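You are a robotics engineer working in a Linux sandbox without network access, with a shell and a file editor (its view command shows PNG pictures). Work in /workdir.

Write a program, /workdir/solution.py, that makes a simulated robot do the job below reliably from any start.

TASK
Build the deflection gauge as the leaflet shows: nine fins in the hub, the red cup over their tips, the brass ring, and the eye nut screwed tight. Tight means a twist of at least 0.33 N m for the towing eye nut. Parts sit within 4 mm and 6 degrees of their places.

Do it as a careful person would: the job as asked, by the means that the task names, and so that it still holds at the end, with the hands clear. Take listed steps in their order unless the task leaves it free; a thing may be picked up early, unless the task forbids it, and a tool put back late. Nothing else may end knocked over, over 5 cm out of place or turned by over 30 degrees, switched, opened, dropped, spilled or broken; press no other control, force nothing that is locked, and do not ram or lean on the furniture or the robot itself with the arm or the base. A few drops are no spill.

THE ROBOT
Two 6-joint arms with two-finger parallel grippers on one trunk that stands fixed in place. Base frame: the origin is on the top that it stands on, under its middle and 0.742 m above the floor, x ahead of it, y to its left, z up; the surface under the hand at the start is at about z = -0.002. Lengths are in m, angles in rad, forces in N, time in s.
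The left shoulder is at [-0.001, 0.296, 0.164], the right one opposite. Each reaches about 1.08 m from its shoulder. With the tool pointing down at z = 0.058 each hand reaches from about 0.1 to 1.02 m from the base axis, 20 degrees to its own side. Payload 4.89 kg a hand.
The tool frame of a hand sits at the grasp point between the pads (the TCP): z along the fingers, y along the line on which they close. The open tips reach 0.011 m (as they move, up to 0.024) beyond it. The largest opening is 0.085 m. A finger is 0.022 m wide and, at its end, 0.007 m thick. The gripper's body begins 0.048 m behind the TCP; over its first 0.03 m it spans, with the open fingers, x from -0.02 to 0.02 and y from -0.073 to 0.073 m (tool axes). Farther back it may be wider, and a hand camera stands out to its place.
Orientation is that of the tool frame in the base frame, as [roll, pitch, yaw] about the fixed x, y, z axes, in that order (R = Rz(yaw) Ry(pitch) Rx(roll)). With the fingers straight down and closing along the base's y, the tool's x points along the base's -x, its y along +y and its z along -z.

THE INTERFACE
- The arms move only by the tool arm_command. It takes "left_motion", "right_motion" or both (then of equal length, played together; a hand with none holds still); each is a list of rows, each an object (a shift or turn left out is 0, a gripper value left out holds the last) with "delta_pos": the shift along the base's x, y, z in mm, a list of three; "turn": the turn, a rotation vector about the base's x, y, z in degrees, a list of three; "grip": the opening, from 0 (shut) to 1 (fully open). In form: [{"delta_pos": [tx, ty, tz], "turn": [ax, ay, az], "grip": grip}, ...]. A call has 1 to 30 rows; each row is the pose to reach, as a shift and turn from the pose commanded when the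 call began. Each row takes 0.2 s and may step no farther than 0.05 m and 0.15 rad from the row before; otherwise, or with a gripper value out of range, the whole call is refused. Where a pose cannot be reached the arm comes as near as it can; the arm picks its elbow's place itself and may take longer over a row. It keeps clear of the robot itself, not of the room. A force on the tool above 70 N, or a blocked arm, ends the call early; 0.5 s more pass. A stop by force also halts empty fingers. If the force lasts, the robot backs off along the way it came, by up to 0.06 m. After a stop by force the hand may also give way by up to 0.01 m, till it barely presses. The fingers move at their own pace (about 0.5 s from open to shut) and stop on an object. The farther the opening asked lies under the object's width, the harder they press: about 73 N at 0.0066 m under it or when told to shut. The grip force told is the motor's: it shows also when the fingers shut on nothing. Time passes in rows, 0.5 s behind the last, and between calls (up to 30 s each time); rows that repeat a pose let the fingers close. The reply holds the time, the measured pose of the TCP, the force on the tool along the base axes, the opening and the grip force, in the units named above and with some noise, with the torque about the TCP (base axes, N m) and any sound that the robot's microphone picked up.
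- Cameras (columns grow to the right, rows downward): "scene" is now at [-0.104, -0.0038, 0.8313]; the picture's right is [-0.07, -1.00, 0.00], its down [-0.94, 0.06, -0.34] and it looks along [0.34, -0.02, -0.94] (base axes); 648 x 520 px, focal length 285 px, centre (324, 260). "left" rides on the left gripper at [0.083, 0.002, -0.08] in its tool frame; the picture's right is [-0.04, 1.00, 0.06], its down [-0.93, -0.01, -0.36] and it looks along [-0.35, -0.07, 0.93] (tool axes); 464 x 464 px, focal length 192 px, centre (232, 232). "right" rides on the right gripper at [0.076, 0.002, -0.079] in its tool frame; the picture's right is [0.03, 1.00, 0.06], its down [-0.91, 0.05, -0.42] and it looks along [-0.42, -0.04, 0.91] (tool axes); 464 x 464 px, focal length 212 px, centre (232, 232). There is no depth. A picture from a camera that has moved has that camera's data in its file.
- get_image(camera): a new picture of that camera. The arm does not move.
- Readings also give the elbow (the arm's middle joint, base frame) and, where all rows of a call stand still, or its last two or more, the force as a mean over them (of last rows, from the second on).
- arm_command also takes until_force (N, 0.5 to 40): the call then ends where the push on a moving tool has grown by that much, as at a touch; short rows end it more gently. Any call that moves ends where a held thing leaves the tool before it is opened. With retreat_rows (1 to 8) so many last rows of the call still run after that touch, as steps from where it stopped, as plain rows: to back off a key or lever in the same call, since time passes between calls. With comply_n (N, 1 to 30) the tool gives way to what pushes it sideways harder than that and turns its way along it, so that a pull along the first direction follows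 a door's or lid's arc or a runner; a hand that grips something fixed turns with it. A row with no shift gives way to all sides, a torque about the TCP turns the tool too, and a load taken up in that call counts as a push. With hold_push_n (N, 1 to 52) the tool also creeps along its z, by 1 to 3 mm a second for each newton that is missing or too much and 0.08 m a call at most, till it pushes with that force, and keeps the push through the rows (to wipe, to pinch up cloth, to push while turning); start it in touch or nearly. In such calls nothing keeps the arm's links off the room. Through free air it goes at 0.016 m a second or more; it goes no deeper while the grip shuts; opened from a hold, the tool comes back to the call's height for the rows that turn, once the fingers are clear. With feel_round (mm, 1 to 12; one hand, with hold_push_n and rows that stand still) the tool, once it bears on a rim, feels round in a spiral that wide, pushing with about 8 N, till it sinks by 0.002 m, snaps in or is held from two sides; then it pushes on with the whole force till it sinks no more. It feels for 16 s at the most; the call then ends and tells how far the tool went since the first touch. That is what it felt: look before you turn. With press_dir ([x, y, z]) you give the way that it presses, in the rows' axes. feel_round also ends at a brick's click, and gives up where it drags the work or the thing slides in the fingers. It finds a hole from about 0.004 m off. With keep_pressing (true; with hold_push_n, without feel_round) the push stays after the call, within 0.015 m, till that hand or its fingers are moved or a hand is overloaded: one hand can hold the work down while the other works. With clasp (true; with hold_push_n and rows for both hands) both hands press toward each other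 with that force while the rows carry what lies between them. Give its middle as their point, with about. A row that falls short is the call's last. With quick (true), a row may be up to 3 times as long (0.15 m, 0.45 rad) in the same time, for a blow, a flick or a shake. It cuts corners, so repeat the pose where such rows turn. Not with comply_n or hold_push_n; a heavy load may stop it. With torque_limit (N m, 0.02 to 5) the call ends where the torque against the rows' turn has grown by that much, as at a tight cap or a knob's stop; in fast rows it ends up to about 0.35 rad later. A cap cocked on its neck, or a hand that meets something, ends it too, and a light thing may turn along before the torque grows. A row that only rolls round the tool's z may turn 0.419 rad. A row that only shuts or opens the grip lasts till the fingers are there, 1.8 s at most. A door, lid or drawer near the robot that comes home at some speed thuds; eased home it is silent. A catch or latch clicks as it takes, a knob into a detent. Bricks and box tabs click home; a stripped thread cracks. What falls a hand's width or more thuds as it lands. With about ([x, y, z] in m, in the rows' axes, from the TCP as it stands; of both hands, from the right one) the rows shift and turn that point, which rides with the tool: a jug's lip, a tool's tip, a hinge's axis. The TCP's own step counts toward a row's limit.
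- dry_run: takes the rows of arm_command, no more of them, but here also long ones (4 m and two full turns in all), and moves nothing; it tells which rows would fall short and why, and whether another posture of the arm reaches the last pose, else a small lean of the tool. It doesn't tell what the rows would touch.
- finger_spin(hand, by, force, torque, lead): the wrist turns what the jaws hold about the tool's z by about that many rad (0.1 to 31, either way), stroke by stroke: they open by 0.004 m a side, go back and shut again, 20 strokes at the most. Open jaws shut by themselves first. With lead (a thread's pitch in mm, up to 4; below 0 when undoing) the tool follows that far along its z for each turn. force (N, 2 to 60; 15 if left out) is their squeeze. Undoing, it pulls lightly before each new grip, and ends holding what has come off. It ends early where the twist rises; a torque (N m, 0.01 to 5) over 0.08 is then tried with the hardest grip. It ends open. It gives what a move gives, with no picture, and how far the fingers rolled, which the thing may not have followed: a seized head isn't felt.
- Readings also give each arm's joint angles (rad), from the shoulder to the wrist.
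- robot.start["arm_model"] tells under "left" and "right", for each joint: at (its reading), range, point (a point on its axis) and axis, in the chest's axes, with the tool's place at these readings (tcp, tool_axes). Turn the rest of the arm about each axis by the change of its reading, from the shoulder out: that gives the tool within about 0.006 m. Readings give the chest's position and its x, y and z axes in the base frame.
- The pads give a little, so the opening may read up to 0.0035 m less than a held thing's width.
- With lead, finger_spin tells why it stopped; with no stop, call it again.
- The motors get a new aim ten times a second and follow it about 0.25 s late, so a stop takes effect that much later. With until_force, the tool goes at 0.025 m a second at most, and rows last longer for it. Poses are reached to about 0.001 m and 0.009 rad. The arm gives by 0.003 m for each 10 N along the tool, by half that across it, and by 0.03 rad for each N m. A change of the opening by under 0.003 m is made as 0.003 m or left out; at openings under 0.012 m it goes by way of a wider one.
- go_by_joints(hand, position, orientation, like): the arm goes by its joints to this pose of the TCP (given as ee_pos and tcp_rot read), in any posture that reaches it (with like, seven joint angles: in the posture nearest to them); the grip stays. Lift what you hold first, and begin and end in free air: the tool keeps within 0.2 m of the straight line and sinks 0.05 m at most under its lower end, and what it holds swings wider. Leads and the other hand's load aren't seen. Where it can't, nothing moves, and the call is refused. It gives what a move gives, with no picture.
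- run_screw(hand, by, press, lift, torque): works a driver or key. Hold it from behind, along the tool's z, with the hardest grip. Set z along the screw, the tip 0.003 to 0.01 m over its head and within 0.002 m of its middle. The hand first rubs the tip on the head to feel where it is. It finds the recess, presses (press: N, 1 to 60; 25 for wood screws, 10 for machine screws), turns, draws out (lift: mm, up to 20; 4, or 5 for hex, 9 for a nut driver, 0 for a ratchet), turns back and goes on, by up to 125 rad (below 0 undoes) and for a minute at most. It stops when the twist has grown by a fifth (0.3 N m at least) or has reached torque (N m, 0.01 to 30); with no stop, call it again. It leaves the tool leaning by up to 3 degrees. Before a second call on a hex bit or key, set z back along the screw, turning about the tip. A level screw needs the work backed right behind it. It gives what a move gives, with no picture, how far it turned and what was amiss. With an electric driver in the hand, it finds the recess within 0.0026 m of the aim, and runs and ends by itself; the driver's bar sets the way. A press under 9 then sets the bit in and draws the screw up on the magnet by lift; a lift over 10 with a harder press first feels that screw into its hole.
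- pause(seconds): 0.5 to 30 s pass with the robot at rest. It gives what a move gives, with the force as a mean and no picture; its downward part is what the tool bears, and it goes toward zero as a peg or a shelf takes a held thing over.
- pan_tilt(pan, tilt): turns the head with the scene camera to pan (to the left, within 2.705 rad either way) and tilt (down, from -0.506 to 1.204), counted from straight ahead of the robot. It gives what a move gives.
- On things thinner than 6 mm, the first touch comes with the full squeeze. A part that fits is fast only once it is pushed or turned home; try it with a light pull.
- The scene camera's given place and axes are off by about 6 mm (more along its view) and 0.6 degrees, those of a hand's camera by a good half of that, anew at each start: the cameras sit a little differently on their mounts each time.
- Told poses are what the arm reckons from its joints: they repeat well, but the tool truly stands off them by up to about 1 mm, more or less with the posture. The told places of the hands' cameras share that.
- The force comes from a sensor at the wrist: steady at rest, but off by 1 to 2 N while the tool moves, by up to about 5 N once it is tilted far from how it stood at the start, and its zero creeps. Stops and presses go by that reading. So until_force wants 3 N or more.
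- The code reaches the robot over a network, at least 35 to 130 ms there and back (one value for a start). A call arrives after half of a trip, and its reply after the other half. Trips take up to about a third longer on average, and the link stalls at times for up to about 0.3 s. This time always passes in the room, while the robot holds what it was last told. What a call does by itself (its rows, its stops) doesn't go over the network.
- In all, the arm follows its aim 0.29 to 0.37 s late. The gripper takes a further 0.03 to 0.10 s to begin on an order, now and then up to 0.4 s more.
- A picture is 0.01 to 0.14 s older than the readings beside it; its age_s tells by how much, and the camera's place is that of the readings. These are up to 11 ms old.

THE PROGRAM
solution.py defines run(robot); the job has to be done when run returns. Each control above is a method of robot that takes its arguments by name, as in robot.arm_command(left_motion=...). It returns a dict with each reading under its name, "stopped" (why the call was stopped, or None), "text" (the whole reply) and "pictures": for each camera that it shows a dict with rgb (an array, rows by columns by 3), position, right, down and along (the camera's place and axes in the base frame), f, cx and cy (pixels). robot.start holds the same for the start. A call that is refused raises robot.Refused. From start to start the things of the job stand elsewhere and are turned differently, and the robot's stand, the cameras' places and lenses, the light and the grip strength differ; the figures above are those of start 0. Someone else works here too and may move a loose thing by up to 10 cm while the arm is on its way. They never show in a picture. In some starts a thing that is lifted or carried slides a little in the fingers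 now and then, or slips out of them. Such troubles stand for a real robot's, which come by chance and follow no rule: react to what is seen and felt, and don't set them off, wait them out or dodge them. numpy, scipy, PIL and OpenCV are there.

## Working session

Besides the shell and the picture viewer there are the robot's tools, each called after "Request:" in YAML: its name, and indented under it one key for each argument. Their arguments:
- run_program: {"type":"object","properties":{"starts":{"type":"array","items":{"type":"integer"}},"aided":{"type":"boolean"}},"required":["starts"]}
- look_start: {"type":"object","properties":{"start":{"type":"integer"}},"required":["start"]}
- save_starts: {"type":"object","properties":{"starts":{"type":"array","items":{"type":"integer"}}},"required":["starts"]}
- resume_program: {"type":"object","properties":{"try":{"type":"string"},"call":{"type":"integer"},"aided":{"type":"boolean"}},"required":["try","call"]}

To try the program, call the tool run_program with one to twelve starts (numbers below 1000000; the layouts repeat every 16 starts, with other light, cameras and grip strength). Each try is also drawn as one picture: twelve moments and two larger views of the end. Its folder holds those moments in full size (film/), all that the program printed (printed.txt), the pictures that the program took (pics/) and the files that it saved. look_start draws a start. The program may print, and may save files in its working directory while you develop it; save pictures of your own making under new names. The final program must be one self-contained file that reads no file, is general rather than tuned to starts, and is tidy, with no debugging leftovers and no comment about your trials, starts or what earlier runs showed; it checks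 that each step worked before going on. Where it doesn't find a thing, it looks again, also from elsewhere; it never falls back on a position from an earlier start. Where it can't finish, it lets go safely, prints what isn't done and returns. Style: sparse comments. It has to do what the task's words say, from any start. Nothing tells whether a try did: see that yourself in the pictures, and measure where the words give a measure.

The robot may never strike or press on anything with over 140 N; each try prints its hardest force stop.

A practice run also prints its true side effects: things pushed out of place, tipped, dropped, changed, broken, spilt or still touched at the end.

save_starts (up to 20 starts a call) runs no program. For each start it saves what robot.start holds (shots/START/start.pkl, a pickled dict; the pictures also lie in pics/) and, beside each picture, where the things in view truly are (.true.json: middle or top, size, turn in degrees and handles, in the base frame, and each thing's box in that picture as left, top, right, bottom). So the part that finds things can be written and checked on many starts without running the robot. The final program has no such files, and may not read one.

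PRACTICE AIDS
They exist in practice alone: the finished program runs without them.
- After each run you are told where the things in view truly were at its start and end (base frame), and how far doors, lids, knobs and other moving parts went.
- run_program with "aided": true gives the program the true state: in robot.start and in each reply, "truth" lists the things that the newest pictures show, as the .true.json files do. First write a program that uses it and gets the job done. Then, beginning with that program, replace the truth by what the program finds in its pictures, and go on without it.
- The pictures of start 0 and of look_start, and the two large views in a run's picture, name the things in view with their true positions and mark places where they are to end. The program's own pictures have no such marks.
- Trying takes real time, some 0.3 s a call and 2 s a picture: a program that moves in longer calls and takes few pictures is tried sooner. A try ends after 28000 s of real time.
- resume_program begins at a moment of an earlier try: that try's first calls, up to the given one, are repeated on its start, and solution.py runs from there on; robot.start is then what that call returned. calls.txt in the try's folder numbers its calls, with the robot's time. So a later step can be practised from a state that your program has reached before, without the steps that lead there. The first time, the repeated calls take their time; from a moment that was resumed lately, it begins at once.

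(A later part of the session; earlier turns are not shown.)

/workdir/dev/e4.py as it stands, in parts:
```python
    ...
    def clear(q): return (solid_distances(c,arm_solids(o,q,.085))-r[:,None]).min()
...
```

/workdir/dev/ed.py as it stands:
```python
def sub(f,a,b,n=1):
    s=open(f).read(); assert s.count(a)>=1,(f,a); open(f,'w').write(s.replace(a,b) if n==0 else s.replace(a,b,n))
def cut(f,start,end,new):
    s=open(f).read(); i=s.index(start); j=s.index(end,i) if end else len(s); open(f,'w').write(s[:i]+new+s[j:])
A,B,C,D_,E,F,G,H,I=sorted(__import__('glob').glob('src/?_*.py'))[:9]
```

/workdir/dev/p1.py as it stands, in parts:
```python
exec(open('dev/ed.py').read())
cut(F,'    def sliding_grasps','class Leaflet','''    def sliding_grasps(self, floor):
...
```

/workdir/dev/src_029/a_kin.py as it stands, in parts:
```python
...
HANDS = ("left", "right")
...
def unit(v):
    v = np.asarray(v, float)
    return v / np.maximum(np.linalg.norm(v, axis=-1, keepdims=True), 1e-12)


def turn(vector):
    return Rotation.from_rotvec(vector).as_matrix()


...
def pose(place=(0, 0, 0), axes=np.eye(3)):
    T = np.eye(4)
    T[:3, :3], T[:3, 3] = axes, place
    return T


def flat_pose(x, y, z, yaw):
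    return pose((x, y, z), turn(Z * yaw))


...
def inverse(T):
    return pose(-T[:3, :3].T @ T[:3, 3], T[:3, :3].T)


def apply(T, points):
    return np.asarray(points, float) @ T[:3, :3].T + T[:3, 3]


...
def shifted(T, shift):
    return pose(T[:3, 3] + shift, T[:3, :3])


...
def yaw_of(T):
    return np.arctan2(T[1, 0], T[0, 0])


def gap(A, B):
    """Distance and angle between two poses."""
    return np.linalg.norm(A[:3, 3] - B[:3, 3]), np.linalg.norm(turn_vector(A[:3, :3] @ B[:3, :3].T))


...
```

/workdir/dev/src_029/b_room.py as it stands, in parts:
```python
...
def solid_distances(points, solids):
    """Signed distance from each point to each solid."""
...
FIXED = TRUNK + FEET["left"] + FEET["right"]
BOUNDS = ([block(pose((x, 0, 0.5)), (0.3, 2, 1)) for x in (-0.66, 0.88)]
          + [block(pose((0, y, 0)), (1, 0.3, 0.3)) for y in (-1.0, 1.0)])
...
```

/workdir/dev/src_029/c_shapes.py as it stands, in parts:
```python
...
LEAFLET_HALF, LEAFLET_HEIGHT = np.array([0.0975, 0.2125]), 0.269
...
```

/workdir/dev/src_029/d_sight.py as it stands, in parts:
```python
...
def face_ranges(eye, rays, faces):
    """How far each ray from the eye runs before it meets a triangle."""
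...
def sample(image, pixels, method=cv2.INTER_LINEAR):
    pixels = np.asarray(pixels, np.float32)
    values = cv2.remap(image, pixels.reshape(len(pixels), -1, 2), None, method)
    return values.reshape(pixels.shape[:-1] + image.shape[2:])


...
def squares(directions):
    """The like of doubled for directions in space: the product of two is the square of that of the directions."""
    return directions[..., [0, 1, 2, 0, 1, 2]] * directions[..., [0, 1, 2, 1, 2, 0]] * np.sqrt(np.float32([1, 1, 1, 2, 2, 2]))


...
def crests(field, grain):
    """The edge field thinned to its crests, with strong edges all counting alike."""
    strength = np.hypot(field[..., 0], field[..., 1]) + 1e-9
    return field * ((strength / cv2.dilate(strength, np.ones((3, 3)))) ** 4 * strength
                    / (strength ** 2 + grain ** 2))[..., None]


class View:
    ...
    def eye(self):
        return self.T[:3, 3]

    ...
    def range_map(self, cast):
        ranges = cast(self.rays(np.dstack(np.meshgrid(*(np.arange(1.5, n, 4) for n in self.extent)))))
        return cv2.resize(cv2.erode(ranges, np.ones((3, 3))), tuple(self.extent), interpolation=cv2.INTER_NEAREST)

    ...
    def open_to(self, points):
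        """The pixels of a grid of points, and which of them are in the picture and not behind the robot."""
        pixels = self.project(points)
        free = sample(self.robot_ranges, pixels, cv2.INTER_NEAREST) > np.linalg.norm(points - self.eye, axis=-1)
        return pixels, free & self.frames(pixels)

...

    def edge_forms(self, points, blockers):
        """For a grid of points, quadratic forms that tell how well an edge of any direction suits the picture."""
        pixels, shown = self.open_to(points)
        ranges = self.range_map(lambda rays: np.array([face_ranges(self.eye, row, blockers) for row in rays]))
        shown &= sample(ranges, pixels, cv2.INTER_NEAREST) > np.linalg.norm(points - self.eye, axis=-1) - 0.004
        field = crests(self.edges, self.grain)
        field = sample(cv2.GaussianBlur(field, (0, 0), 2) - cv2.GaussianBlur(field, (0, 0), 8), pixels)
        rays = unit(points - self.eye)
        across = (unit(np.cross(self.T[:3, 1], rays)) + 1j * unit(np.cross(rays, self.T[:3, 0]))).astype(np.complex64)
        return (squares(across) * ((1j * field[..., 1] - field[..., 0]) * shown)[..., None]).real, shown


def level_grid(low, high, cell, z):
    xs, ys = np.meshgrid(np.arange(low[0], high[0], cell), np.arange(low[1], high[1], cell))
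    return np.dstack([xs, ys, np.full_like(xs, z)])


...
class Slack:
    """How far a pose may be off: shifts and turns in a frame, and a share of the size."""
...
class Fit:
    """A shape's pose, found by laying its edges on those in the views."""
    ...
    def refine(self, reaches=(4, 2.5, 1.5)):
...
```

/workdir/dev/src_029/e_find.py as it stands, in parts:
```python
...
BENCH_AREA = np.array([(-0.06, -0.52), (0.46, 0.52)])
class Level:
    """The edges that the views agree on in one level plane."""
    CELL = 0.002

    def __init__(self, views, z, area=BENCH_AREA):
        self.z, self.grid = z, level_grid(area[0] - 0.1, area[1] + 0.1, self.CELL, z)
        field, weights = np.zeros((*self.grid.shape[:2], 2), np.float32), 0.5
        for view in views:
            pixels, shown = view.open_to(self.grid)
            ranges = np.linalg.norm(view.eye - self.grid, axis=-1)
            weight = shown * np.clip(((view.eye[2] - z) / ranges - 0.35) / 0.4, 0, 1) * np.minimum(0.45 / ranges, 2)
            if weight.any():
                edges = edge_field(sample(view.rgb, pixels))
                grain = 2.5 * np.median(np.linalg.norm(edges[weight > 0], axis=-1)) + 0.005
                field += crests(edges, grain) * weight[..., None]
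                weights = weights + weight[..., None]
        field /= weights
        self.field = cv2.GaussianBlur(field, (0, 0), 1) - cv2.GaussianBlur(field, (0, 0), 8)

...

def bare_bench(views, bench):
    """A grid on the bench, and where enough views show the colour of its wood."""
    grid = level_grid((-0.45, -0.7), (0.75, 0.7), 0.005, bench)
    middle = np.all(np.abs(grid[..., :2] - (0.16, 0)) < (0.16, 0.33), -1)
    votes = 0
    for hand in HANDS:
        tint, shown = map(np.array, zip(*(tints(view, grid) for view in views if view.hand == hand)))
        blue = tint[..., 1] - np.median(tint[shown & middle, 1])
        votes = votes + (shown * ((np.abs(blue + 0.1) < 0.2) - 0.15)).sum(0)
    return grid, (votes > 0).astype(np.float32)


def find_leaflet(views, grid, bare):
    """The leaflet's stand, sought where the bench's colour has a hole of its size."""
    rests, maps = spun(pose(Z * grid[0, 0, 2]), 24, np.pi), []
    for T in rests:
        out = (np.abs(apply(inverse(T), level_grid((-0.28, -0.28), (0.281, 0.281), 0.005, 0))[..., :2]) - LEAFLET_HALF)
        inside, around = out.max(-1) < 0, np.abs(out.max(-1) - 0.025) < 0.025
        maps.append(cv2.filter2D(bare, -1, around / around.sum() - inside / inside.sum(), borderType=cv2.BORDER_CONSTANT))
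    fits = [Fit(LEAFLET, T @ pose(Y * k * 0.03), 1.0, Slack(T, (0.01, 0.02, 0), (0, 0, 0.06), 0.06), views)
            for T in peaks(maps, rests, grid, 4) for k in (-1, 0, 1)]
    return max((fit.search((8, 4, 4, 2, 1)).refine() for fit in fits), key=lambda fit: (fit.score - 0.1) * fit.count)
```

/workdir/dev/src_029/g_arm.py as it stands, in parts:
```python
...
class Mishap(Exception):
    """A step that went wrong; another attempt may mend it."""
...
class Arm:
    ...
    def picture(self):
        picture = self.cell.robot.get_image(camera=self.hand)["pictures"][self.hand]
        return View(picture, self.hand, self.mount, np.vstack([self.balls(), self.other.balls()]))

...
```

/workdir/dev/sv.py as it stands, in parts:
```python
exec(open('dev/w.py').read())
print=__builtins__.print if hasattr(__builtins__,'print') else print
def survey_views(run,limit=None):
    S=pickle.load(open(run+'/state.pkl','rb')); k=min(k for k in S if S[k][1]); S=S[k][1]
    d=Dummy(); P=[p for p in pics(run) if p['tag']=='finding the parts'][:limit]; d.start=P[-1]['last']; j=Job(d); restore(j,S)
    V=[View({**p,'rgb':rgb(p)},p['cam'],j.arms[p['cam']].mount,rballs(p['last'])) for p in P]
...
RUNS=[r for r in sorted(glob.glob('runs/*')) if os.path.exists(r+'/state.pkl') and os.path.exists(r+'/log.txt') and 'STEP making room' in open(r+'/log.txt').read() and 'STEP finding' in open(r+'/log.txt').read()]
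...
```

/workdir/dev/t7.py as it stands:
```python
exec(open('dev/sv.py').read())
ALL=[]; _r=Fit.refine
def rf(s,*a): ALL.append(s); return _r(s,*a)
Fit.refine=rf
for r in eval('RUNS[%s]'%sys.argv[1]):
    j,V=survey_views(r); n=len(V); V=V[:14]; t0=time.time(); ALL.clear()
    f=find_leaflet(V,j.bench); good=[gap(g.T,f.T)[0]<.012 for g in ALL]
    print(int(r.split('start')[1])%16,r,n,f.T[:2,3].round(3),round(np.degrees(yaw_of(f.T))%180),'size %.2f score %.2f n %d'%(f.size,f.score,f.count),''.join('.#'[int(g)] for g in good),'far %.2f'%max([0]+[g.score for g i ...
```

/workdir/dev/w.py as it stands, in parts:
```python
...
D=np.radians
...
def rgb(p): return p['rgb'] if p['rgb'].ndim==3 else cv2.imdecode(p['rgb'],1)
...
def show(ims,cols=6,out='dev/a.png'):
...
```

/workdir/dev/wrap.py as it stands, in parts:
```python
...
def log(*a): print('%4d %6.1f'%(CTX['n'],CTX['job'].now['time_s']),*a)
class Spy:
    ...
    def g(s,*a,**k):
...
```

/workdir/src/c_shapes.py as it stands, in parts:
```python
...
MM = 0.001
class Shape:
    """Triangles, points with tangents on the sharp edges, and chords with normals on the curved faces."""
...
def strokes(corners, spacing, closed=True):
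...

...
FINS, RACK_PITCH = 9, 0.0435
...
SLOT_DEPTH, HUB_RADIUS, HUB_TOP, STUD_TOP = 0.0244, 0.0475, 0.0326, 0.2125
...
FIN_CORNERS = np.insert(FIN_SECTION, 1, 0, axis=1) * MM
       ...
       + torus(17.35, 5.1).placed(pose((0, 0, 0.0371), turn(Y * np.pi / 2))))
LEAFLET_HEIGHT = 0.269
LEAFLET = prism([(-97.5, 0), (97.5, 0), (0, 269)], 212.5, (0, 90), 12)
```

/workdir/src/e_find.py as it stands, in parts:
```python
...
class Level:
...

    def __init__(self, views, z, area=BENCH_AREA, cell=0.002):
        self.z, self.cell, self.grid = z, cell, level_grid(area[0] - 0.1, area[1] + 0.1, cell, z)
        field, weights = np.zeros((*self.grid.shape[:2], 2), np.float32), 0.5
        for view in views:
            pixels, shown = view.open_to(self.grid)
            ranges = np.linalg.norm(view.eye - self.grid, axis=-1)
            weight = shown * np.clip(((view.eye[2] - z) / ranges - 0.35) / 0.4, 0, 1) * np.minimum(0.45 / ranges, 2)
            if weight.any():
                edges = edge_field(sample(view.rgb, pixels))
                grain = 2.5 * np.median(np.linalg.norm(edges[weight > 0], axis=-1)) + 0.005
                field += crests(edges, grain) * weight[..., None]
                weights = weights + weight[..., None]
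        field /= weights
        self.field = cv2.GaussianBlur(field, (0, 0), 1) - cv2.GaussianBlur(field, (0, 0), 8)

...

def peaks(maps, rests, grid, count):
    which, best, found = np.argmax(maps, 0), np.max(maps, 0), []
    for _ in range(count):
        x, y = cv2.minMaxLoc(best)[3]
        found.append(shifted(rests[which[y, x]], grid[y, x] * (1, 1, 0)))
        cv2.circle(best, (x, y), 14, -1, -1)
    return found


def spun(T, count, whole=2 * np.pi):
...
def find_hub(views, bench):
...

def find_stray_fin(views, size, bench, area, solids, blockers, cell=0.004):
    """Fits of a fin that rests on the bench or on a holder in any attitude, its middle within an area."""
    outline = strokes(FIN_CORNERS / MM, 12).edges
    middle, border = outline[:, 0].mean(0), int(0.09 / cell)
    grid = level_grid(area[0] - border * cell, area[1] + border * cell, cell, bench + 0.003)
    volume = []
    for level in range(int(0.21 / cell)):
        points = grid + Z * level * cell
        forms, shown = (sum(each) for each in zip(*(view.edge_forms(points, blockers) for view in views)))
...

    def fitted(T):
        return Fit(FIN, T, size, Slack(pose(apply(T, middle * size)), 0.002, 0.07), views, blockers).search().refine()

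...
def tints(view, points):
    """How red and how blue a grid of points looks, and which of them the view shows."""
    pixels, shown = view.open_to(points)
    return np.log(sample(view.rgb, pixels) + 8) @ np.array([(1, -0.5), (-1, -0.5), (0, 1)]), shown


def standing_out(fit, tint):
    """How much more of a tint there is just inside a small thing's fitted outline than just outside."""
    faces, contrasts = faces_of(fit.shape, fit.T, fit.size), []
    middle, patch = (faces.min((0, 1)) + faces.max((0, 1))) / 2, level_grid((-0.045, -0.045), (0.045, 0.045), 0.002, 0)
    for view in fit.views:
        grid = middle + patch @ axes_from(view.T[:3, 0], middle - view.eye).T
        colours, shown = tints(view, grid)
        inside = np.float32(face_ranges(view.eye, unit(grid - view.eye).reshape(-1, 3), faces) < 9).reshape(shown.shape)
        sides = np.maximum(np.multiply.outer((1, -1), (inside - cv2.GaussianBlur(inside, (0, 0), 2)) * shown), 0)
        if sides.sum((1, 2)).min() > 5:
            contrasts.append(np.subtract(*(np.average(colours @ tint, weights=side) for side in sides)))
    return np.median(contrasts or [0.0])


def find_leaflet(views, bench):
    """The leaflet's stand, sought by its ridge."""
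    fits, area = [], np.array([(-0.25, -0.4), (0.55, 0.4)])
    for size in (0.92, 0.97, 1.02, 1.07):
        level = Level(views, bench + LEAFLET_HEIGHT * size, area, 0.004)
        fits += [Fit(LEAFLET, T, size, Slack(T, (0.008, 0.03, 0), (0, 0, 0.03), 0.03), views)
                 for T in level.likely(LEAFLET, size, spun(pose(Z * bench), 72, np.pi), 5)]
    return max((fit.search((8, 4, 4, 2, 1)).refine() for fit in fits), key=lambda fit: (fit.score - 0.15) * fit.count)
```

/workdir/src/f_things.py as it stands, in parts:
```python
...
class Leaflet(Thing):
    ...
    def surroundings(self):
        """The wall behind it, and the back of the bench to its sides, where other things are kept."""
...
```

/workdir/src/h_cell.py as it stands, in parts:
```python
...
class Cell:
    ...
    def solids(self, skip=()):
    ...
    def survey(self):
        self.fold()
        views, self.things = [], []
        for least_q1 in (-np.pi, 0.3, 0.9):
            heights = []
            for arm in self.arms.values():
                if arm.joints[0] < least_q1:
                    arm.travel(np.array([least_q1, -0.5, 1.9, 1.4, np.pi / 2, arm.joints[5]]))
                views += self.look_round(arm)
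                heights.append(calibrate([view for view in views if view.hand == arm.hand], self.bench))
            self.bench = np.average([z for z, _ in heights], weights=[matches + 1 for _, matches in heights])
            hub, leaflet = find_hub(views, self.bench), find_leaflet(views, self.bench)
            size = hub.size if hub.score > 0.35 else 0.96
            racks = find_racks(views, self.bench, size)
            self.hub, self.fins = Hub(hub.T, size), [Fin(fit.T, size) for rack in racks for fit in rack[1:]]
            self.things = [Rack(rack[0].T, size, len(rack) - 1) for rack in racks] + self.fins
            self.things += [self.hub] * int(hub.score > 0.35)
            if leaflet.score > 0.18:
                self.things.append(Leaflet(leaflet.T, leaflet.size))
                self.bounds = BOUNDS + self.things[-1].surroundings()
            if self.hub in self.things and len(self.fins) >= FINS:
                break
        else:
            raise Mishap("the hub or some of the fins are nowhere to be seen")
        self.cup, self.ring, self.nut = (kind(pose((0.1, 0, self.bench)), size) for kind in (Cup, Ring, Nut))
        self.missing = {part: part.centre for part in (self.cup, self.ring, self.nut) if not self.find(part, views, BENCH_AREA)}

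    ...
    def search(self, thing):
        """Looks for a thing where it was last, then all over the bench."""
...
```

```bash
cd /workdir && export OMP_NUM_THREADS=1 OPENBLAS_NUM_THREADS=1 && python - <<'EOF'
exec(open('dev/ed.py').read())
sub(E,'''
    def __init__(self, views, z, area=BENCH_AREA, cell=0.002):
        self.z, self.cell, self.grid = z, cell, level_grid(area[0] - 0.1, area[1] + 0.1, cell, z)''','''    CELL = 0.002

    def __init__(self, views, z, area=BENCH_AREA):
        self.z, self.grid = z, level_grid(area[0] - 0.1, area[1] + 0.1, self.CELL, z)''')
sub(E,"self.cell","self.CELL")
cut(D_,"    def edge_forms(","def level_grid(",'''    def edge_forms(self, grids, blockers, blur):
        """For each grid of points, quadratic forms that tell how well an edge of any direction suits the picture."""
        ranges = self.range_map(lambda rays: np.array([face_ranges(self.eye, row, blockers) for row in rays]))
        field = crests(self.edges, self.grain)
        field = cv2.GaussianBlur(field, (0, 0), blur) - cv2.GaussianBlur(field, (0, 0), 4 * blur)
        for points in grids:
            pixels, shown = self.open_to(points)
            shown &= sample(ranges, pixels, cv2.INTER_NEAREST) > np.linalg.norm(points - self.eye, axis=-1) - 0.004
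            edges, rays = sample(field, pixels), unit(points - self.eye)
            across = (unit(np.cross(self.T[:3, 1], rays)) + 1j * unit(np.cross(rays, self.T[:3, 0]))).astype(np.complex64)
            yield (squares(across) * ((1j * edges[..., 1] - edges[..., 0]) * shown)[..., None]).real, shown


''')
sub(E,"def peaks(",'''class Volume:
    """The edges that the views agree on in the space over an area and a border around it."""

    def __init__(self, views, z, area, border, height, cell, blur, solids, blockers):
        self.cell, self.border, levels = cell, int(border / cell), []
        grid = level_grid(area[0] - self.border * cell, area[1] + self.border * cell, cell, z)
        grids = [grid + Z * up for up in np.arange(0, height, cell)]
        for points, *seen in zip(grids, *(view.edge_forms(grids, blockers, blur) for view in views)):
            forms, shown = map(sum, zip(*seen))
            levels.append(forms * ((solid_distances(points, solids).min(-1) > 0.002) / (shown + 1))[..., None])
        self.forms, self.grid = np.array(levels, np.float32), grid[self.border:-self.border, self.border:-self.border]

    def votes(self, outline, size, T):
        """How well an outline fits when its pose is shifted to each point of the area."""
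        cells = np.round(apply(T, outline.edges[:, 0] * size) / self.cell).astype(int) + (self.border, self.border, 0)
        rows, columns = self.grid.shape[:2]
        return sum(self.forms[z, y:y + rows, x:x + columns] @ form
                   for (x, y, z), form in zip(cells, squares(np.float32(outline.edges[:, 1] @ T[:3, :3].T))))


def peaks(''')
cut(E,"def find_stray_fin(","    def fitted(T):",'''def find_stray_fin(views, size, bench, area, solids, blockers):
    """Fits of a fin that rests on the bench or on a holder in any attitude, its middle within an area."""
    outline, found = strokes(FIN_CORNERS / MM, 12), []
    middle, volume = outline.edges[:, 0].mean(0), Volume(views, bench + 0.003, area, 0.09, 0.206, 0.004, 2, solids, blockers)
    for pitch in np.arange(-1.5, 1.55, 0.125):
        for roll in np.linspace(0, 2 * np.pi, 4 * int(1 + 5.9 * np.cos(pitch)), endpoint=False):
            rest = pose(axes=turn(Y * (np.pi / 2 + pitch)) @ turn(Z * roll)) @ pose(-middle * size)
            for floor in (0, HUB_TOP * size)[:1 + (abs(pitch) > 0.9)]:
                rests = spun(shifted(rest, Z * (floor - apply(rest, FIN_CORNERS * size)[:, 2].min())), 52)
                maps = [volume.votes(outline, size, T) for T in rests]
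                found.append((np.max(maps), shifted(peaks(maps, rests, volume.grid, 1)[0], Z * (bench + 0.002))))

''')
cut(E,"def find_leaflet(",None,'''def find_leaflet(views, bench):
    volume = Volume(views, bench, np.array([(-0.25, -0.35), (0.56, 0.35)]), 0.28, 0.31, 0.01, 3, FIXED, Shape().faces)
    rests, fits = spun(np.eye(4), 90), []
    for size in (0.92, 0.99, 1.06):
        for T in peaks([volume.votes(PAGE, size, T) for T in rests], rests, volume.grid, 4):
            T = shifted(T, Z * bench)
            fits.append(Fit(LEAFLET, T, size, Slack(T, (0.006, 0.01, 0), (0, 0, 0.03), 0.04), views).search().refine())
    return max(fits, key=lambda fit: (fit.score - 0.25) * fit.count)
''')
sub(C,"LEAFLET_HEIGHT = 0.269\n","PAGE = strokes([(97.5, -212.5, 0), (97.5, 212.5, 0), (0, 212.5, 269), (0, -212.5, 269)], 25)\n")
EOF
(python dev/t7.py 0::2 > dev/a1.txt 2>&1 & python dev/t7.py 1::2 > dev/a2.txt 2>&1; wait); sort -n dev/a1.txt dev/a2.txt
```

```text
0 runs/029_start32 14 [0.023 0.014] 6 size 1.05 score 0.31 n 1001 .........#.. far 0.28 5
1 runs/029_start33 14 [0.197 0.041] 4 size 0.95 score 0.31 n 1686 ....#....... far 0.31 5
1 runs/031_start49 14 [ 0.391 -0.024] 4 size 0.98 score 0.29 n 1151 ....#....... far 0.28 5
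2 runs/029_start34 14 [0.459 0.051] 19 size 0.93 score 0.37 n 836 .#.......... far 0.36 5
2 runs/031_start50 14 [0.458 0.05 ] 19 size 0.93 score 0.42 n 736 #........... far 0.31 5
3 runs/029_start35 14 [0.192 0.101] 174 size 0.94 score 0.31 n 1502 .#.......... far 0.30 5
3 runs/031_start51 14 [0.207 0.342] 174 size 1.04 score 0.28 n 1069 .......#.... far 0.26 5
4 runs/022_start20 28 [0.413 0.067] 175 size 1.01 score 0.31 n 1141 .........#.. far 0.26 5
4 runs/029_start36 14 [0.413 0.065] 175 size 1.02 score 0.33 n 1143 .....#...... far 0.30 5
4 runs/031_start52 14 [ 0.406 -0.054] 174 size 1.01 score 0.31 n 1163 ......#..... far 0.28 5
5 runs/029_start37 14 [ 0.18  -0.315] 4 size 1.01 score 0.28 n 1130 .......#.... far 0.27 5
5 runs/031_start53 14 [ 0.168 -0.066] 4 size 0.95 score 0.30 n 1502 #.....#..... far 0.27 6
6 runs/022_start22 14 [0.149 0.33 ] 7 size 0.95 score 0.30 n 1182 ..#...#..... far 0.28 5
6 runs/029_start38 14 [0.151 0.324] 6 size 0.93 score 0.26 n 1199 ..#......... far 0.25 5
6 runs/031_start54 14 [0.45  0.138] 173 size 0.92 score 0.35 n 1343 #........... far 0.29 5
7 runs/022_start23 14 [0.435 0.228] 180 size 0.96 score 0.35 n 1003 #........... far 0.24 5
7 runs/029_start39 14 [0.435 0.23 ] 179 size 0.96 score 0.32 n 924 ..#......... far 0.27 5
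7 runs/031_start55 14 [0.435 0.227] 179 size 0.95 score 0.34 n 1010 #........... far 0.27 5
8 runs/022_start24 14 [0.167 0.048] 5 size 0.94 score 0.28 n 1584 ....#....... far 0.26 5
8 runs/029_start40 14 [0.142 0.205] 5 size 1.07 score 0.26 n 1372 ...........# far 0.26 5
8 runs/031_start56 14 [0.16 0.02] 4 size 1.02 score 0.28 n 1371 .....#...... far 0.26 5
9 runs/022_start25 14 [0.197 0.08 ] 4 size 0.95 score 0.29 n 1676 ....#....... far 0.27 5
9 runs/029_start41 14 [ 0.21  -0.115] 4 size 0.95 score 0.26 n 1648 .#.......... far 0.25 5
10 runs/022_start26 14 [0.206 0.033] 175 size 0.94 score 0.30 n 1740 ....#....... far 0.25 5
10 runs/029_start42 14 [ 0.464 -0.061] 175 size 1.01 score 0.40 n 930 ....#....... far 0.29 5
11 runs/022_start27 14 [-0.148 -0.199] 3 size 0.96 score 0.35 n 511 ......#..... far 0.27 5
11 runs/031_start43 14 [0.199 0.058] 3 size 0.92 score 0.28 n 1714 ..#......... far 0.28 5
13 runs/022_start29 28 [-0.188  0.019] 172 size 0.97 score 0.39 n 411 #...#...#... far 0.31 4
13 runs/031_start45 28 [-0.188  0.018] 172 size 0.97 score 0.45 n 470 #...#...#... far 0.27 5
14 runs/022_start30 14 [ 0.186 -0.004] 7 size 0.95 score 0.32 n 1698 ....#....... far 0.29 5
14 runs/031_start46 14 [ 0.189 -0.048] 7 size 0.93 score 0.32 n 1607 ..#......... far 0.32 5
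15 runs/022_start31 14 [ 0.411 -0.087] 0 size 1.02 score 0.32 n 920 ........#... far 0.30 5
15 runs/031_start47 14 [0.417 0.081] 0 size 1.09 score 0.27 n 979 ..........#. far 0.27 5
```

```bash
cd /workdir && export OMP_NUM_THREADS=1 OPENBLAS_NUM_THREADS=1 && python - <<'EOF'
exec(open('dev/ed.py').read())
cut(E,"def find_leaflet(",None,'''def find_leaflet(views, bench):
    """The leaflet's stand; its sloping edges count most, since the bench's grain looks like the level ones."""
    def merit(fit):
        sloping = np.abs(fit.points[:, 2] - 0.135) < 0.125
        return sum(np.sqrt(fit.support[side].sum() / (side.sum() + 20))
                   for side in (~sloping, sloping & (fit.points[:, 1] < 0), sloping & (fit.points[:, 1] > 0)))

    volume = Volume(views, bench, np.array([(-0.25, -0.35), (0.56, 0.35)]), 0.28, 0.31, 0.01, 3, FIXED, Shape().faces)
    rests, fits = spun(np.eye(4), 90), []
    for size in (0.92, 0.99, 1.06):
        maps = [sum(np.sqrt(np.maximum(volume.votes(side, size, T), 0)) for side in PAGE_SIDES) for T in rests]
        for T in peaks(maps, rests, volume.grid, 4):
            T = shifted(T, Z * bench)
            fits.append(Fit(LEAFLET, T, size, Slack(T, (0.006, 0.01, 0), (0, 0, 0.03), 0.04), views).search().refine())
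    for f in fits: f.merit=merit(f)
    return max(fits, key=merit)
''')
cut(C,"PAGE = ","LEAFLET = ","""PAGE = [(97.5, -212.5, 0), (97.5, 212.5, 0), (0, 212.5, 269), (0, -212.5, 269)]
PAGE_SIDES = [strokes([PAGE[k - 1], PAGE[k]], 25, closed=False) for k in range(4)]
""")
sub('dev/t7.py',"'far %.2f'%max([0]+[g.score for g in ALL if gap(g.T,f.T)[0]>.15 and g.count>300])","'merit %.2f far %.2f'%(f.merit,max([0]+[g.merit for g in ALL if gap(g.T,f.T)[0]>.07]))")
EOF
(python dev/t7.py 0::2 > dev/a1.txt 2>&1 & python dev/t7.py 1::2 > dev/a2.txt 2>&1; wait); sort -n dev/a1.txt dev/a2.txt
```

```text
0 runs/029_start32 14 [0.2   0.186] 6 size 0.95 score 0.28 n 1494 .#.....#.... merit 1.25 far 1.23 5
1 runs/029_start33 14 [0.185 0.057] 4 size 1.05 score 0.28 n 1544 ........#... merit 1.41 far 1.34 5
1 runs/031_start49 14 [ 0.203 -0.01 ] 4 size 0.94 score 0.27 n 1667 ...#........ merit 1.31 far 1.28 5
2 runs/029_start34 14 [0.459 0.051] 19 size 0.93 score 0.37 n 842 #.....#..... merit 1.46 far 1.17 5
2 runs/031_start50 14 [0.458 0.05 ] 19 size 0.93 score 0.42 n 737 #........... merit 1.51 far 1.27 4
3 runs/029_start35 14 [0.187 0.092] 174 size 0.98 score 0.30 n 1443 #...#....... merit 1.38 far 1.31 5
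3 runs/031_start51 14 [-0.014 -0.151] 174 size 0.88 score 0.27 n 1038 #........... merit 1.25 far 1.17 5
4 runs/022_start20 28 [0.459 0.065] 174 size 1.05 score 0.41 n 920 ......#..... merit 1.57 far 1.07 5
4 runs/029_start36 14 [0.412 0.067] 175 size 1.01 score 0.32 n 1147 ....#....... merit 1.30 far 1.17 5
4 runs/031_start52 14 [0.451 0.087] 174 size 0.95 score 0.32 n 1016 #........... merit 1.24 far 1.21 5
5 runs/029_start37 14 [ 0.17 -0.07] 4 size 0.93 score 0.27 n 1517 .#.......... merit 1.19 far 1.17 5
5 runs/031_start53 14 [-0.028  0.137] 4 size 0.91 score 0.29 n 950 ..#......... merit 1.27 far 1.27 5
6 runs/022_start22 14 [0.149 0.33 ] 7 size 0.95 score 0.30 n 1179 #...#....... merit 1.40 far 1.37 5
6 runs/029_start38 14 [0.151 0.324] 6 size 0.93 score 0.26 n 1199 .#.......... merit 1.33 far 1.24 5
6 runs/031_start54 14 [0.461 0.1  ] 173 size 1.09 score 0.28 n 1125 .........#.. merit 1.22 far 1.21 5
7 runs/022_start23 14 [0.435 0.228] 180 size 0.96 score 0.36 n 999 #...#....... merit 1.44 far 1.17 5
7 runs/029_start39 14 [0.171 0.073] 4 size 0.93 score 0.22 n 1703 #........... merit 1.18 far 1.16 5
7 runs/031_start55 14 [0.435 0.227] 179 size 0.95 score 0.35 n 1010 #........... merit 1.48 far 1.24 5
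8 runs/022_start24 14 [0.433 0.081] 3 size 1.05 score 0.37 n 964 .......#..#. merit 1.42 far 1.40 5
8 runs/029_start40 14 [0.17  0.003] 4 size 0.94 score 0.26 n 1760 .#.......... merit 1.30 far 1.24 5
8 runs/031_start56 14 [0.165 0.09 ] 4 size 0.92 score 0.26 n 1526 ...#........ merit 1.28 far 1.18 5
9 runs/022_start25 14 [0.195 0.099] 4 size 0.95 score 0.29 n 1632 .#.......... merit 1.26 far 1.25 5
9 runs/029_start41 14 [ 0.202 -0.001] 4 size 0.95 score 0.26 n 1676 ....#....... merit 1.18 far 1.17 5
10 runs/022_start26 14 [ 0.464 -0.061] 175 size 1.01 score 0.43 n 977 .....#..#... merit 1.56 far 1.40 5
10 runs/029_start42 14 [ 0.464 -0.061] 175 size 1.01 score 0.40 n 930 #...#...#... merit 1.52 far 1.31 5
11 runs/022_start27 14 [-0.143 -0.265] 3 size 0.94 score 0.36 n 498 #........... merit 1.19 far 1.14 5
11 runs/031_start43 14 [ 0.204 -0.017] 3 size 0.95 score 0.28 n 1692 ....#....... merit 1.25 far 1.21 5
13 runs/022_start29 28 [-0.188  0.019] 172 size 0.97 score 0.39 n 409 #...#...#... merit 1.56 far 1.22 5
13 runs/031_start45 28 [-0.188  0.018] 172 size 0.97 score 0.45 n 470 #...#....... merit 1.62 far 1.18 5
14 runs/022_start30 14 [0.177 0.069] 7 size 0.94 score 0.33 n 1703 ....#....... merit 1.40 far 1.27 5
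14 runs/031_start46 14 [ 0.191 -0.06 ] 7 size 0.93 score 0.33 n 1543 ...#........ merit 1.36 far 1.28 5
15 runs/022_start31 14 [ 0.411 -0.087] 0 size 1.02 score 0.32 n 920 ........#... merit 1.21 far 1.19 5
15 runs/031_start47 14 [0.219 0.098] 0 size 0.94 score 0.25 n 1537 ....#....... merit 1.18 far 1.18 5
```

```bash
cd /workdir && export OMP_NUM_THREADS=1 OPENBLAS_NUM_THREADS=1 && cat > dev/t8.py <<'EOF'
exec(open('dev/sv.py').read())
np.set_printoptions(precision=2)
M=np.array([(1,-.5,1/3),(-1,-.5,1/3),(0,1,1/3)])
for r in RUNS:
    j,V=survey_views(r,14); L=[t for t in j.things if isinstance(t,Leaflet)][0]; T,s=L.T,L.size
    if r.endswith('45'): T,s=flat_pose(-.188,.019,j.bench,D(172)),.97
    if T[:2,0]@T[:2,3]>0: T=T@flat_pose(0,0,0,np.pi)
    u,y=np.meshgrid(np.linspace(.05,.95,20),np.linspace(-.19,.19,30)); P=apply(T,np.dstack([.0975*(1-u),y,.269*u])*s); n=T[:3,:3]@unit((.269,0,.0975))
    G_=level_grid((0,-.33),(.32,.33),.005,j.bench); out=[]; wo=[]
    for h in HANDS:
        w=[];p=[]
        for v in V:
            if v.hand!=h: continue
            px,sh=v.open_to(G_); w.append((np.log(sample(v.rgb,px)+8)@M)[sh])
            px,sh=v.open_to(P)
            if (v.eye-P[0,0])@n>0.03: p.append((np.log(sample(v.rgb,px)+8)@M)[sh])
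        w=np.vstack(w); m=np.median(w,0); wo.append(w-m)
        if p: out.append(np.vstack(p)-m)
    o=np.vstack(out) if out else np.zeros((1,3)); wo=np.vstack(wo)
    print(r[5:],'page',np.median(o,0),len(o),'wood15',np.percentile(wo,15,axis=0),'85',np.percentile(wo,85,axis=0))
EOF
python dev/t8.py
```

```text
029_start32 page [-0.05  0.32  0.42] 4067 wood15 [-0.03 -0.05 -0.37] 85 [0.04 0.18 0.18]
029_start33 page [-0.14  0.25  0.5 ] 4863 wood15 [-0.05 -0.05 -0.37] 85 [0.04 0.1  0.19]
031_start49 page [-0.06  0.25  0.6 ] 4375 wood15 [-0.02 -0.05 -0.34] 85 [0.05 0.12 0.18]
029_start34 page [-0.13  0.65  0.44] 4118 wood15 [-0.07 -0.12 -0.5 ] 85 [0.04 0.43 0.22]
031_start50 page [-0.15  0.23  0.51] 3777 wood15 [-0.05 -0.05 -0.38] 85 [0.04 0.06 0.22]
029_start35 page [-0.17  0.22  0.34] 4615 wood15 [-0.12 -0.05 -0.57] 85 [0.06 0.09 0.29]
031_start51 page [-0.05  0.37  0.5 ] 5050 wood15 [-0.03 -0.06 -0.43] 85 [0.06 0.17 0.27]
022_start20 page [-0.15  0.46  0.5 ] 4217 wood15 [-0.04 -0.05 -0.42] 85 [0.03 0.15 0.23]
029_start36 page [-0.25  0.45  0.41] 4432 wood15 [-0.16 -0.07 -0.5 ] 85 [0.06 0.13 0.22]
031_start52 page [-0.14  0.51  0.56] 4458 wood15 [-0.05 -0.06 -0.37] 85 [0.03 0.15 0.24]
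029_start37 page [-0.25  0.25  0.44] 4266 wood15 [-0.12 -0.04 -0.45] 85 [0.06 0.13 0.17]
031_start53 page [-0.07  0.35  0.29] 4970 wood15 [-0.04 -0.05 -0.49] 85 [0.02 0.27 0.2 ]
022_start22 page [-0.09  0.65  0.59] 4054 wood15 [-0.04 -0.1  -0.35] 85 [0.03 0.49 0.23]
029_start38 page [-0.25  0.21  0.36] 4981 wood15 [-0.17 -0.04 -0.48] 85 [0.06 0.08 0.24]
031_start54 page [-0.17  0.64  0.66] 5104 wood15 [-0.06 -0.08 -0.32] 85 [0.03 0.45 0.22]
022_start23 page [-0.21  0.35  0.46] 3926 wood15 [-0.09 -0.06 -0.4 ] 85 [0.06 0.11 0.2 ]
029_start39 page [-0.15  0.32  0.34] 3639 wood15 [-0.08 -0.05 -0.45] 85 [0.03 0.12 0.21]
031_start55 page [-0.12  0.68  0.54] 4070 wood15 [-0.03 -0.08 -0.32] 85 [0.02 0.49 0.2 ]
022_start24 page [-0.36  0.35  0.43] 3646 wood15 [-0.19 -0.06 -0.44] 85 [0.07 0.15 0.2 ]
029_start40 page [-0.13  0.25  0.43] 4517 wood15 [-0.05 -0.03 -0.44] 85 [0.02 0.15 0.23]
031_start56 page [-0.2   0.29  0.39] 4339 wood15 [-0.1  -0.04 -0.52] 85 [0.03 0.11 0.24]
022_start25 page [-0.11  0.35  0.46] 3366 wood15 [-0.04 -0.05 -0.41] 85 [0.03 0.19 0.2 ]
029_start41 page [-0.2   0.21  0.42] 3847 wood15 [-0.13 -0.03 -0.42] 85 [0.03 0.12 0.2 ]
022_start26 page [-0.17  0.31  0.32] 3790 wood15 [-0.1  -0.06 -0.56] 85 [0.05 0.17 0.22]
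029_start42 page [-0.12  0.41  0.6 ] 4402 wood15 [-0.05 -0.06 -0.38] 85 [0.03 0.27 0.2 ]
022_start27 page [-0.11  0.46  0.39] 3524 wood15 [-0.06 -0.07 -0.4 ] 85 [0.03 0.2  0.2 ]
031_start43 page [-0.3   0.38  0.47] 4677 wood15 [-0.1  -0.05 -0.37] 85 [0.03 0.11 0.18]
022_start29 page [-0.17  0.2   0.35] 1667 wood15 [-0.09 -0.04 -0.52] 85 [0.05 0.07 0.19]
031_start45 page [-0.15  0.15  0.24] 2020 wood15 [-0.07 -0.04 -0.5 ] 85 [0.03 0.05 0.21]
022_start30 page [-0.11  0.32  0.46] 3975 wood15 [-0.04 -0.04 -0.35] 85 [0.02 0.18 0.21]
031_start46 page [-0.15  0.43  0.54] 3625 wood15 [-0.07 -0.06 -0.38] 85 [0.03 0.28 0.22]
022_start31 page [-0.05  0.37  0.47] 3509 wood15 [-0.03 -0.05 -0.33] 85 [0.03 0.11 0.17]
031_start47 page [-0.13  0.6   0.43] 4288 wood15 [-0.06 -0.09 -0.35] 85 [0.03 0.28 0.25]
```

```bash
cd /workdir && export OMP_NUM_THREADS=1 OPENBLAS_NUM_THREADS=1 && python - <<'EOF'
exec(open('dev/ed.py').read())
cut(E,"def find_leaflet(",None,'''def bare_bench(views, bench):
    """A grid on the bench, and where enough views show the colour of its wood."""
    grid = level_grid((-0.45, -0.7), (0.75, 0.7), 0.005, bench)
    middle = np.all(np.abs(grid[..., :2] - (0.16, 0)) < (0.16, 0.33), -1)
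    votes = 0
    for hand in HANDS:
        tint, shown = map(np.array, zip(*(tints(view, grid) for view in views if view.hand == hand)))
        red, blue, bright = np.moveaxis(tint - np.median(tint[shown & middle], 0), -1, 0)
        votes = votes + (shown * (((np.abs(blue + 0.1) < 0.2) & (blue + bright - red < 0.25)) - 0.15)).sum(0)
    return grid, (votes > 0).astype(np.float32)


def find_leaflet(views, bench, solids):
    """The leaflet's stand, sought where the bench's colour has a hole of its size that no solid explains."""
    grid, bare = bare_bench(views, bench)
    taken = np.float32(solid_distances(grid + Z * 0.01, solids).min(-1) < 0)
    rests, maps = spun(pose(Z * bench), 24, np.pi), []
    for T in rests:
        out = (np.abs(apply(inverse(T), level_grid((-0.28, -0.28), (0.281, 0.281), 0.005, 0))[..., :2]) - LEAFLET_HALF)
        inside, around = (cv2.filter2D(image, -1, part / part.sum(), borderType=cv2.BORDER_CONSTANT) for image, part in (
            (bare + 10 * taken, out.max(-1) < 0), (np.maximum(bare, taken), np.abs(out.max(-1) - 0.025) < 0.025)))
        maps.append(around - inside)
    fits = [Fit(LEAFLET, T @ pose(Y * k * 0.03), 1.0, Slack(T, (0.01, 0.02, 0), (0, 0, 0.06), 0.06), views)
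            for T in peaks(maps, rests, grid, 4) for k in (-1, 0, 1)]
    global DBG; DBG=bare,np.max(maps,0),peaks(maps, rests, grid, 4)
    return max((fit.search((8, 4, 4, 2, 1)).refine() for fit in fits), key=lambda fit: (fit.score - 0.2) * fit.count)
''')
cut(C,"PAGE = ","LEAFLET = ","LEAFLET_HALF = np.array([0.0975, 0.2125])\n")
sub(E,"How red and how blue a grid","How red, how blue and how bright a grid")
sub(E,"np.array([(1, -0.5), (-1, -0.5), (0, 1)]), shown","np.array([(1, -0.5, 1 / 3), (-1, -0.5, 1 / 3), (0, 1, 1 / 3)]), shown")
sub(E,"colours @ tint,","colours[..., :2] @ tint,")
sub(H,"hub, leaflet = find_hub(views, self.bench), find_leaflet(views, self.bench)","hub = find_hub(views, self.bench)")
cut(H,"            if leaflet.score > 0.18:","        else:\n            raise Mishap(\"the hub or","""            leaflet = find_leaflet(views, self.bench, self.solids() + FIXED)
            if leaflet.score > 0.26:
                self.things.append(Leaflet(leaflet.T, leaflet.size))
                self.bounds = BOUNDS + self.things[-1].surroundings()
            if self.hub in self.things and len(self.fins) >= FINS and (leaflet.score > 0.26 or least_q1 > 0):
                break
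""")
EOF
cat > dev/t7.py <<'EOF'
exec(open('dev/sv.py').read())
ALL=[]; _r=Fit.refine
def rf(s,*a): ALL.append(s); return _r(s,*a)
Fit.refine=rf; ims=[]
for r in eval('RUNS[%s]'%sys.argv[1]):
    j,V=survey_views(r); n=len(V); V=V[:14]; t0=time.time(); ALL.clear()
    f=find_leaflet(V,j.bench,[s for t in j.things if isinstance(t,(Rack,Hub,Fin)) for s in t.solids()]+FIXED); good=[gap(g.T,f.T)[0]<.012 for g in ALL]
    print(int(r.split('start')[1])%16,r[5:],n,f.T[:2,3].round(3),round(np.degrees(yaw_of(f.T))%180),'size %.2f score %.2f n %d'%(f.size,f.score,f.count),''.join('.#'[int(g)] for g in good),'far %.2f'%max([0]+[g.score for g in ALL if gap(g.T,f.T)[0]>.15 and g.count>300]),'hole %.2f'%DBG[1].max(),flush=True)
    ims.append(cv2.resize((DBG[0]*255).astype(np.uint8),(120,140),interpolation=cv2.INTER_AREA))
show(ims,9,'dev/a%s.png'%sys.argv[1][0])
EOF
(python dev/t7.py 0::2 > dev/a1.txt 2>&1 & python dev/t7.py 1::2 > dev/a2.txt 2>&1; wait); sort -n dev/a1.txt dev/a2.txt
```

```text
0 029_start32 14 [ 0.476 -0.035] 5 size 0.96 score 0.38 n 1011 ###..###.... far 0.09 hole 0.70
1 029_start33 14 [ 0.411 -0.037] 3 size 0.92 score 0.36 n 1161 ##.......... far 0.11 hole 0.64
1 031_start49 14 [ 0.412 -0.036] 3 size 0.92 score 0.34 n 1223 ###.....#... far 0.09 hole 0.70
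2 029_start34 14 [0.459 0.051] 19 size 0.93 score 0.36 n 841 ##.........# far 0.00 hole 0.51
2 031_start50 14 [0.458 0.05 ] 19 size 0.93 score 0.42 n 736 ...###...... far 0.14 hole 0.42
3 029_start35 14 [ 0.339 -0.368] 175 size 1.06 score 0.24 n 1017 ..#.....#... far 0.08 hole 0.45
3 031_start51 14 [0.435 0.053] 177 size 0.96 score 0.33 n 1270 ###......#.. far 0.20 hole 0.59
4 022_start20 28 [0.459 0.065] 174 size 1.05 score 0.41 n 919 #####......# far 0.00 hole 0.65
4 029_start36 14 [0.426 0.071] 2 size 1.01 score 0.18 n 1082 ......###... far 0.11 hole 0.42
4 031_start52 14 [ 0.416 -0.035] 174 size 1.09 score 0.31 n 1033 .........#.. far 0.12 hole 0.41
5 029_start37 14 [0.399 0.075] 4 size 1.01 score 0.33 n 1315 ...###...... far 0.09 hole 0.60
5 031_start53 14 [0.399 0.074] 4 size 1.00 score 0.33 n 1257 ###....##... far 0.10 hole 0.59
6 022_start22 14 [0.45  0.138] 173 size 0.92 score 0.40 n 1149 ####..#..... far 0.00 hole 0.82
6 029_start38 14 [0.449 0.138] 173 size 0.91 score 0.34 n 1164 ###......#.. far 0.10 hole 0.67
6 031_start54 14 [0.45  0.138] 173 size 0.92 score 0.35 n 1343 #####...#... far 0.08 hole 0.80
7 022_start23 14 [0.435 0.228] 180 size 0.96 score 0.36 n 999 ###......... far 0.11 hole 0.55
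7 029_start39 14 [0.435 0.23 ] 179 size 0.96 score 0.32 n 926 ###.......## far 0.12 hole 0.56
7 031_start55 14 [0.435 0.227] 179 size 0.95 score 0.35 n 1010 ###..#.##... far 0.12 hole 0.73
8 022_start24 14 [0.433 0.081] 3 size 1.05 score 0.37 n 965 #####....... far 0.22 hole 0.57
8 029_start40 14 [0.431 0.079] 3 size 1.05 score 0.37 n 1140 ...###...... far 0.10 hole 0.48
8 031_start56 14 [0.432 0.079] 3 size 1.05 score 0.35 n 976 ......###... far 0.09 hole 0.46
9 022_start25 14 [ 0.482 -0.038] 176 size 0.99 score 0.37 n 991 ####...##... far 0.00 hole 0.75
9 029_start41 14 [ 0.482 -0.037] 176 size 1.00 score 0.36 n 1067 ###..###.... far 0.00 hole 0.76
10 022_start26 14 [ 0.464 -0.061] 175 size 1.01 score 0.43 n 977 ####...##... far 0.27 hole 0.74
10 029_start42 14 [ 0.464 -0.061] 175 size 1.01 score 0.40 n 930 ###.##.....# far 0.19 hole 0.58
11 022_start27 14 [0.455 0.031] 3 size 1.07 score 0.38 n 890 ####....#... far 0.08 hole 0.63
11 031_start43 14 [0.456 0.031] 3 size 1.07 score 0.38 n 1026 ###......... far 0.08 hole 0.49
13 022_start29 28 [-0.188  0.019] 172 size 0.97 score 0.39 n 411 ......###... far 0.25 hole 0.45
13 031_start45 28 [0.482 0.347] 175 size 1.04 score 0.27 n 916 ........#... far 0.22 hole 0.43
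14 022_start30 14 [0.422 0.041] 177 size 1.05 score 0.40 n 971 ###.###..... far 0.09 hole 0.71
14 031_start46 14 [0.422 0.041] 177 size 1.05 score 0.36 n 987 ####...##... far 0.10 hole 0.64
15 022_start31 14 [ 0.44  -0.086] 179 size 1.01 score 0.33 n 925 ###......... far 0.13 hole 0.51
15 031_start47 14 [ 0.44  -0.086] 179 size 1.02 score 0.31 n 1053 ###....##... far 0.14 hole 0.54
```

```bash
cd /workdir && export OMP_NUM_THREADS=1 OPENBLAS_NUM_THREADS=1 && cat > dev/t8.py <<'EOF'
exec(open('dev/sv.py').read())
def bare2(views,bench,cell=.0025):
    grid,maps=level_grid((-0.45,-0.7),(0.75,0.7),cell,bench),[]
    for view in views:
        pixels,shown=view.open_to(grid)
        image=sample(np.log(view.rgb.mean(-1)+25),pixels)
        image=cv2.GaussianBlur(image,(0,0),.8)-cv2.GaussianBlur(image,(0,0),3)
        maps.append(np.sign(image)*shown)
    return np.max([cv2.blur(a*b,(15,15)) for a,b in itertools.combinations(maps,2)],0)
ims=[]
for r in ['029_start35','029_start36','031_start52','031_start45','022_start29','031_start50','031_start55']:
    j,V=survey_views('runs/'+r,14); t0=time.time(); b=bare2(V,j.bench); print(time.time()-t0)
    ims.append(np.vstack([cv2.resize(np.clip((b-.3)/.4*255,0,255).astype(np.uint8),(180,210),interpolation=cv2.INTER_AREA),cv2.resize((bare_bench(V,j.bench)[1]*255).astype(np.uint8),(180,210),interpolation=cv2.INTER_AREA)]))
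show(ims,7)
EOF
python dev/t8.py
```

```text
0.8600971698760986
0.7568478584289551
0.7148091793060303
0.8500752449035645
0.789769172668457
0.7644097805023193
0.8207218647003174
```

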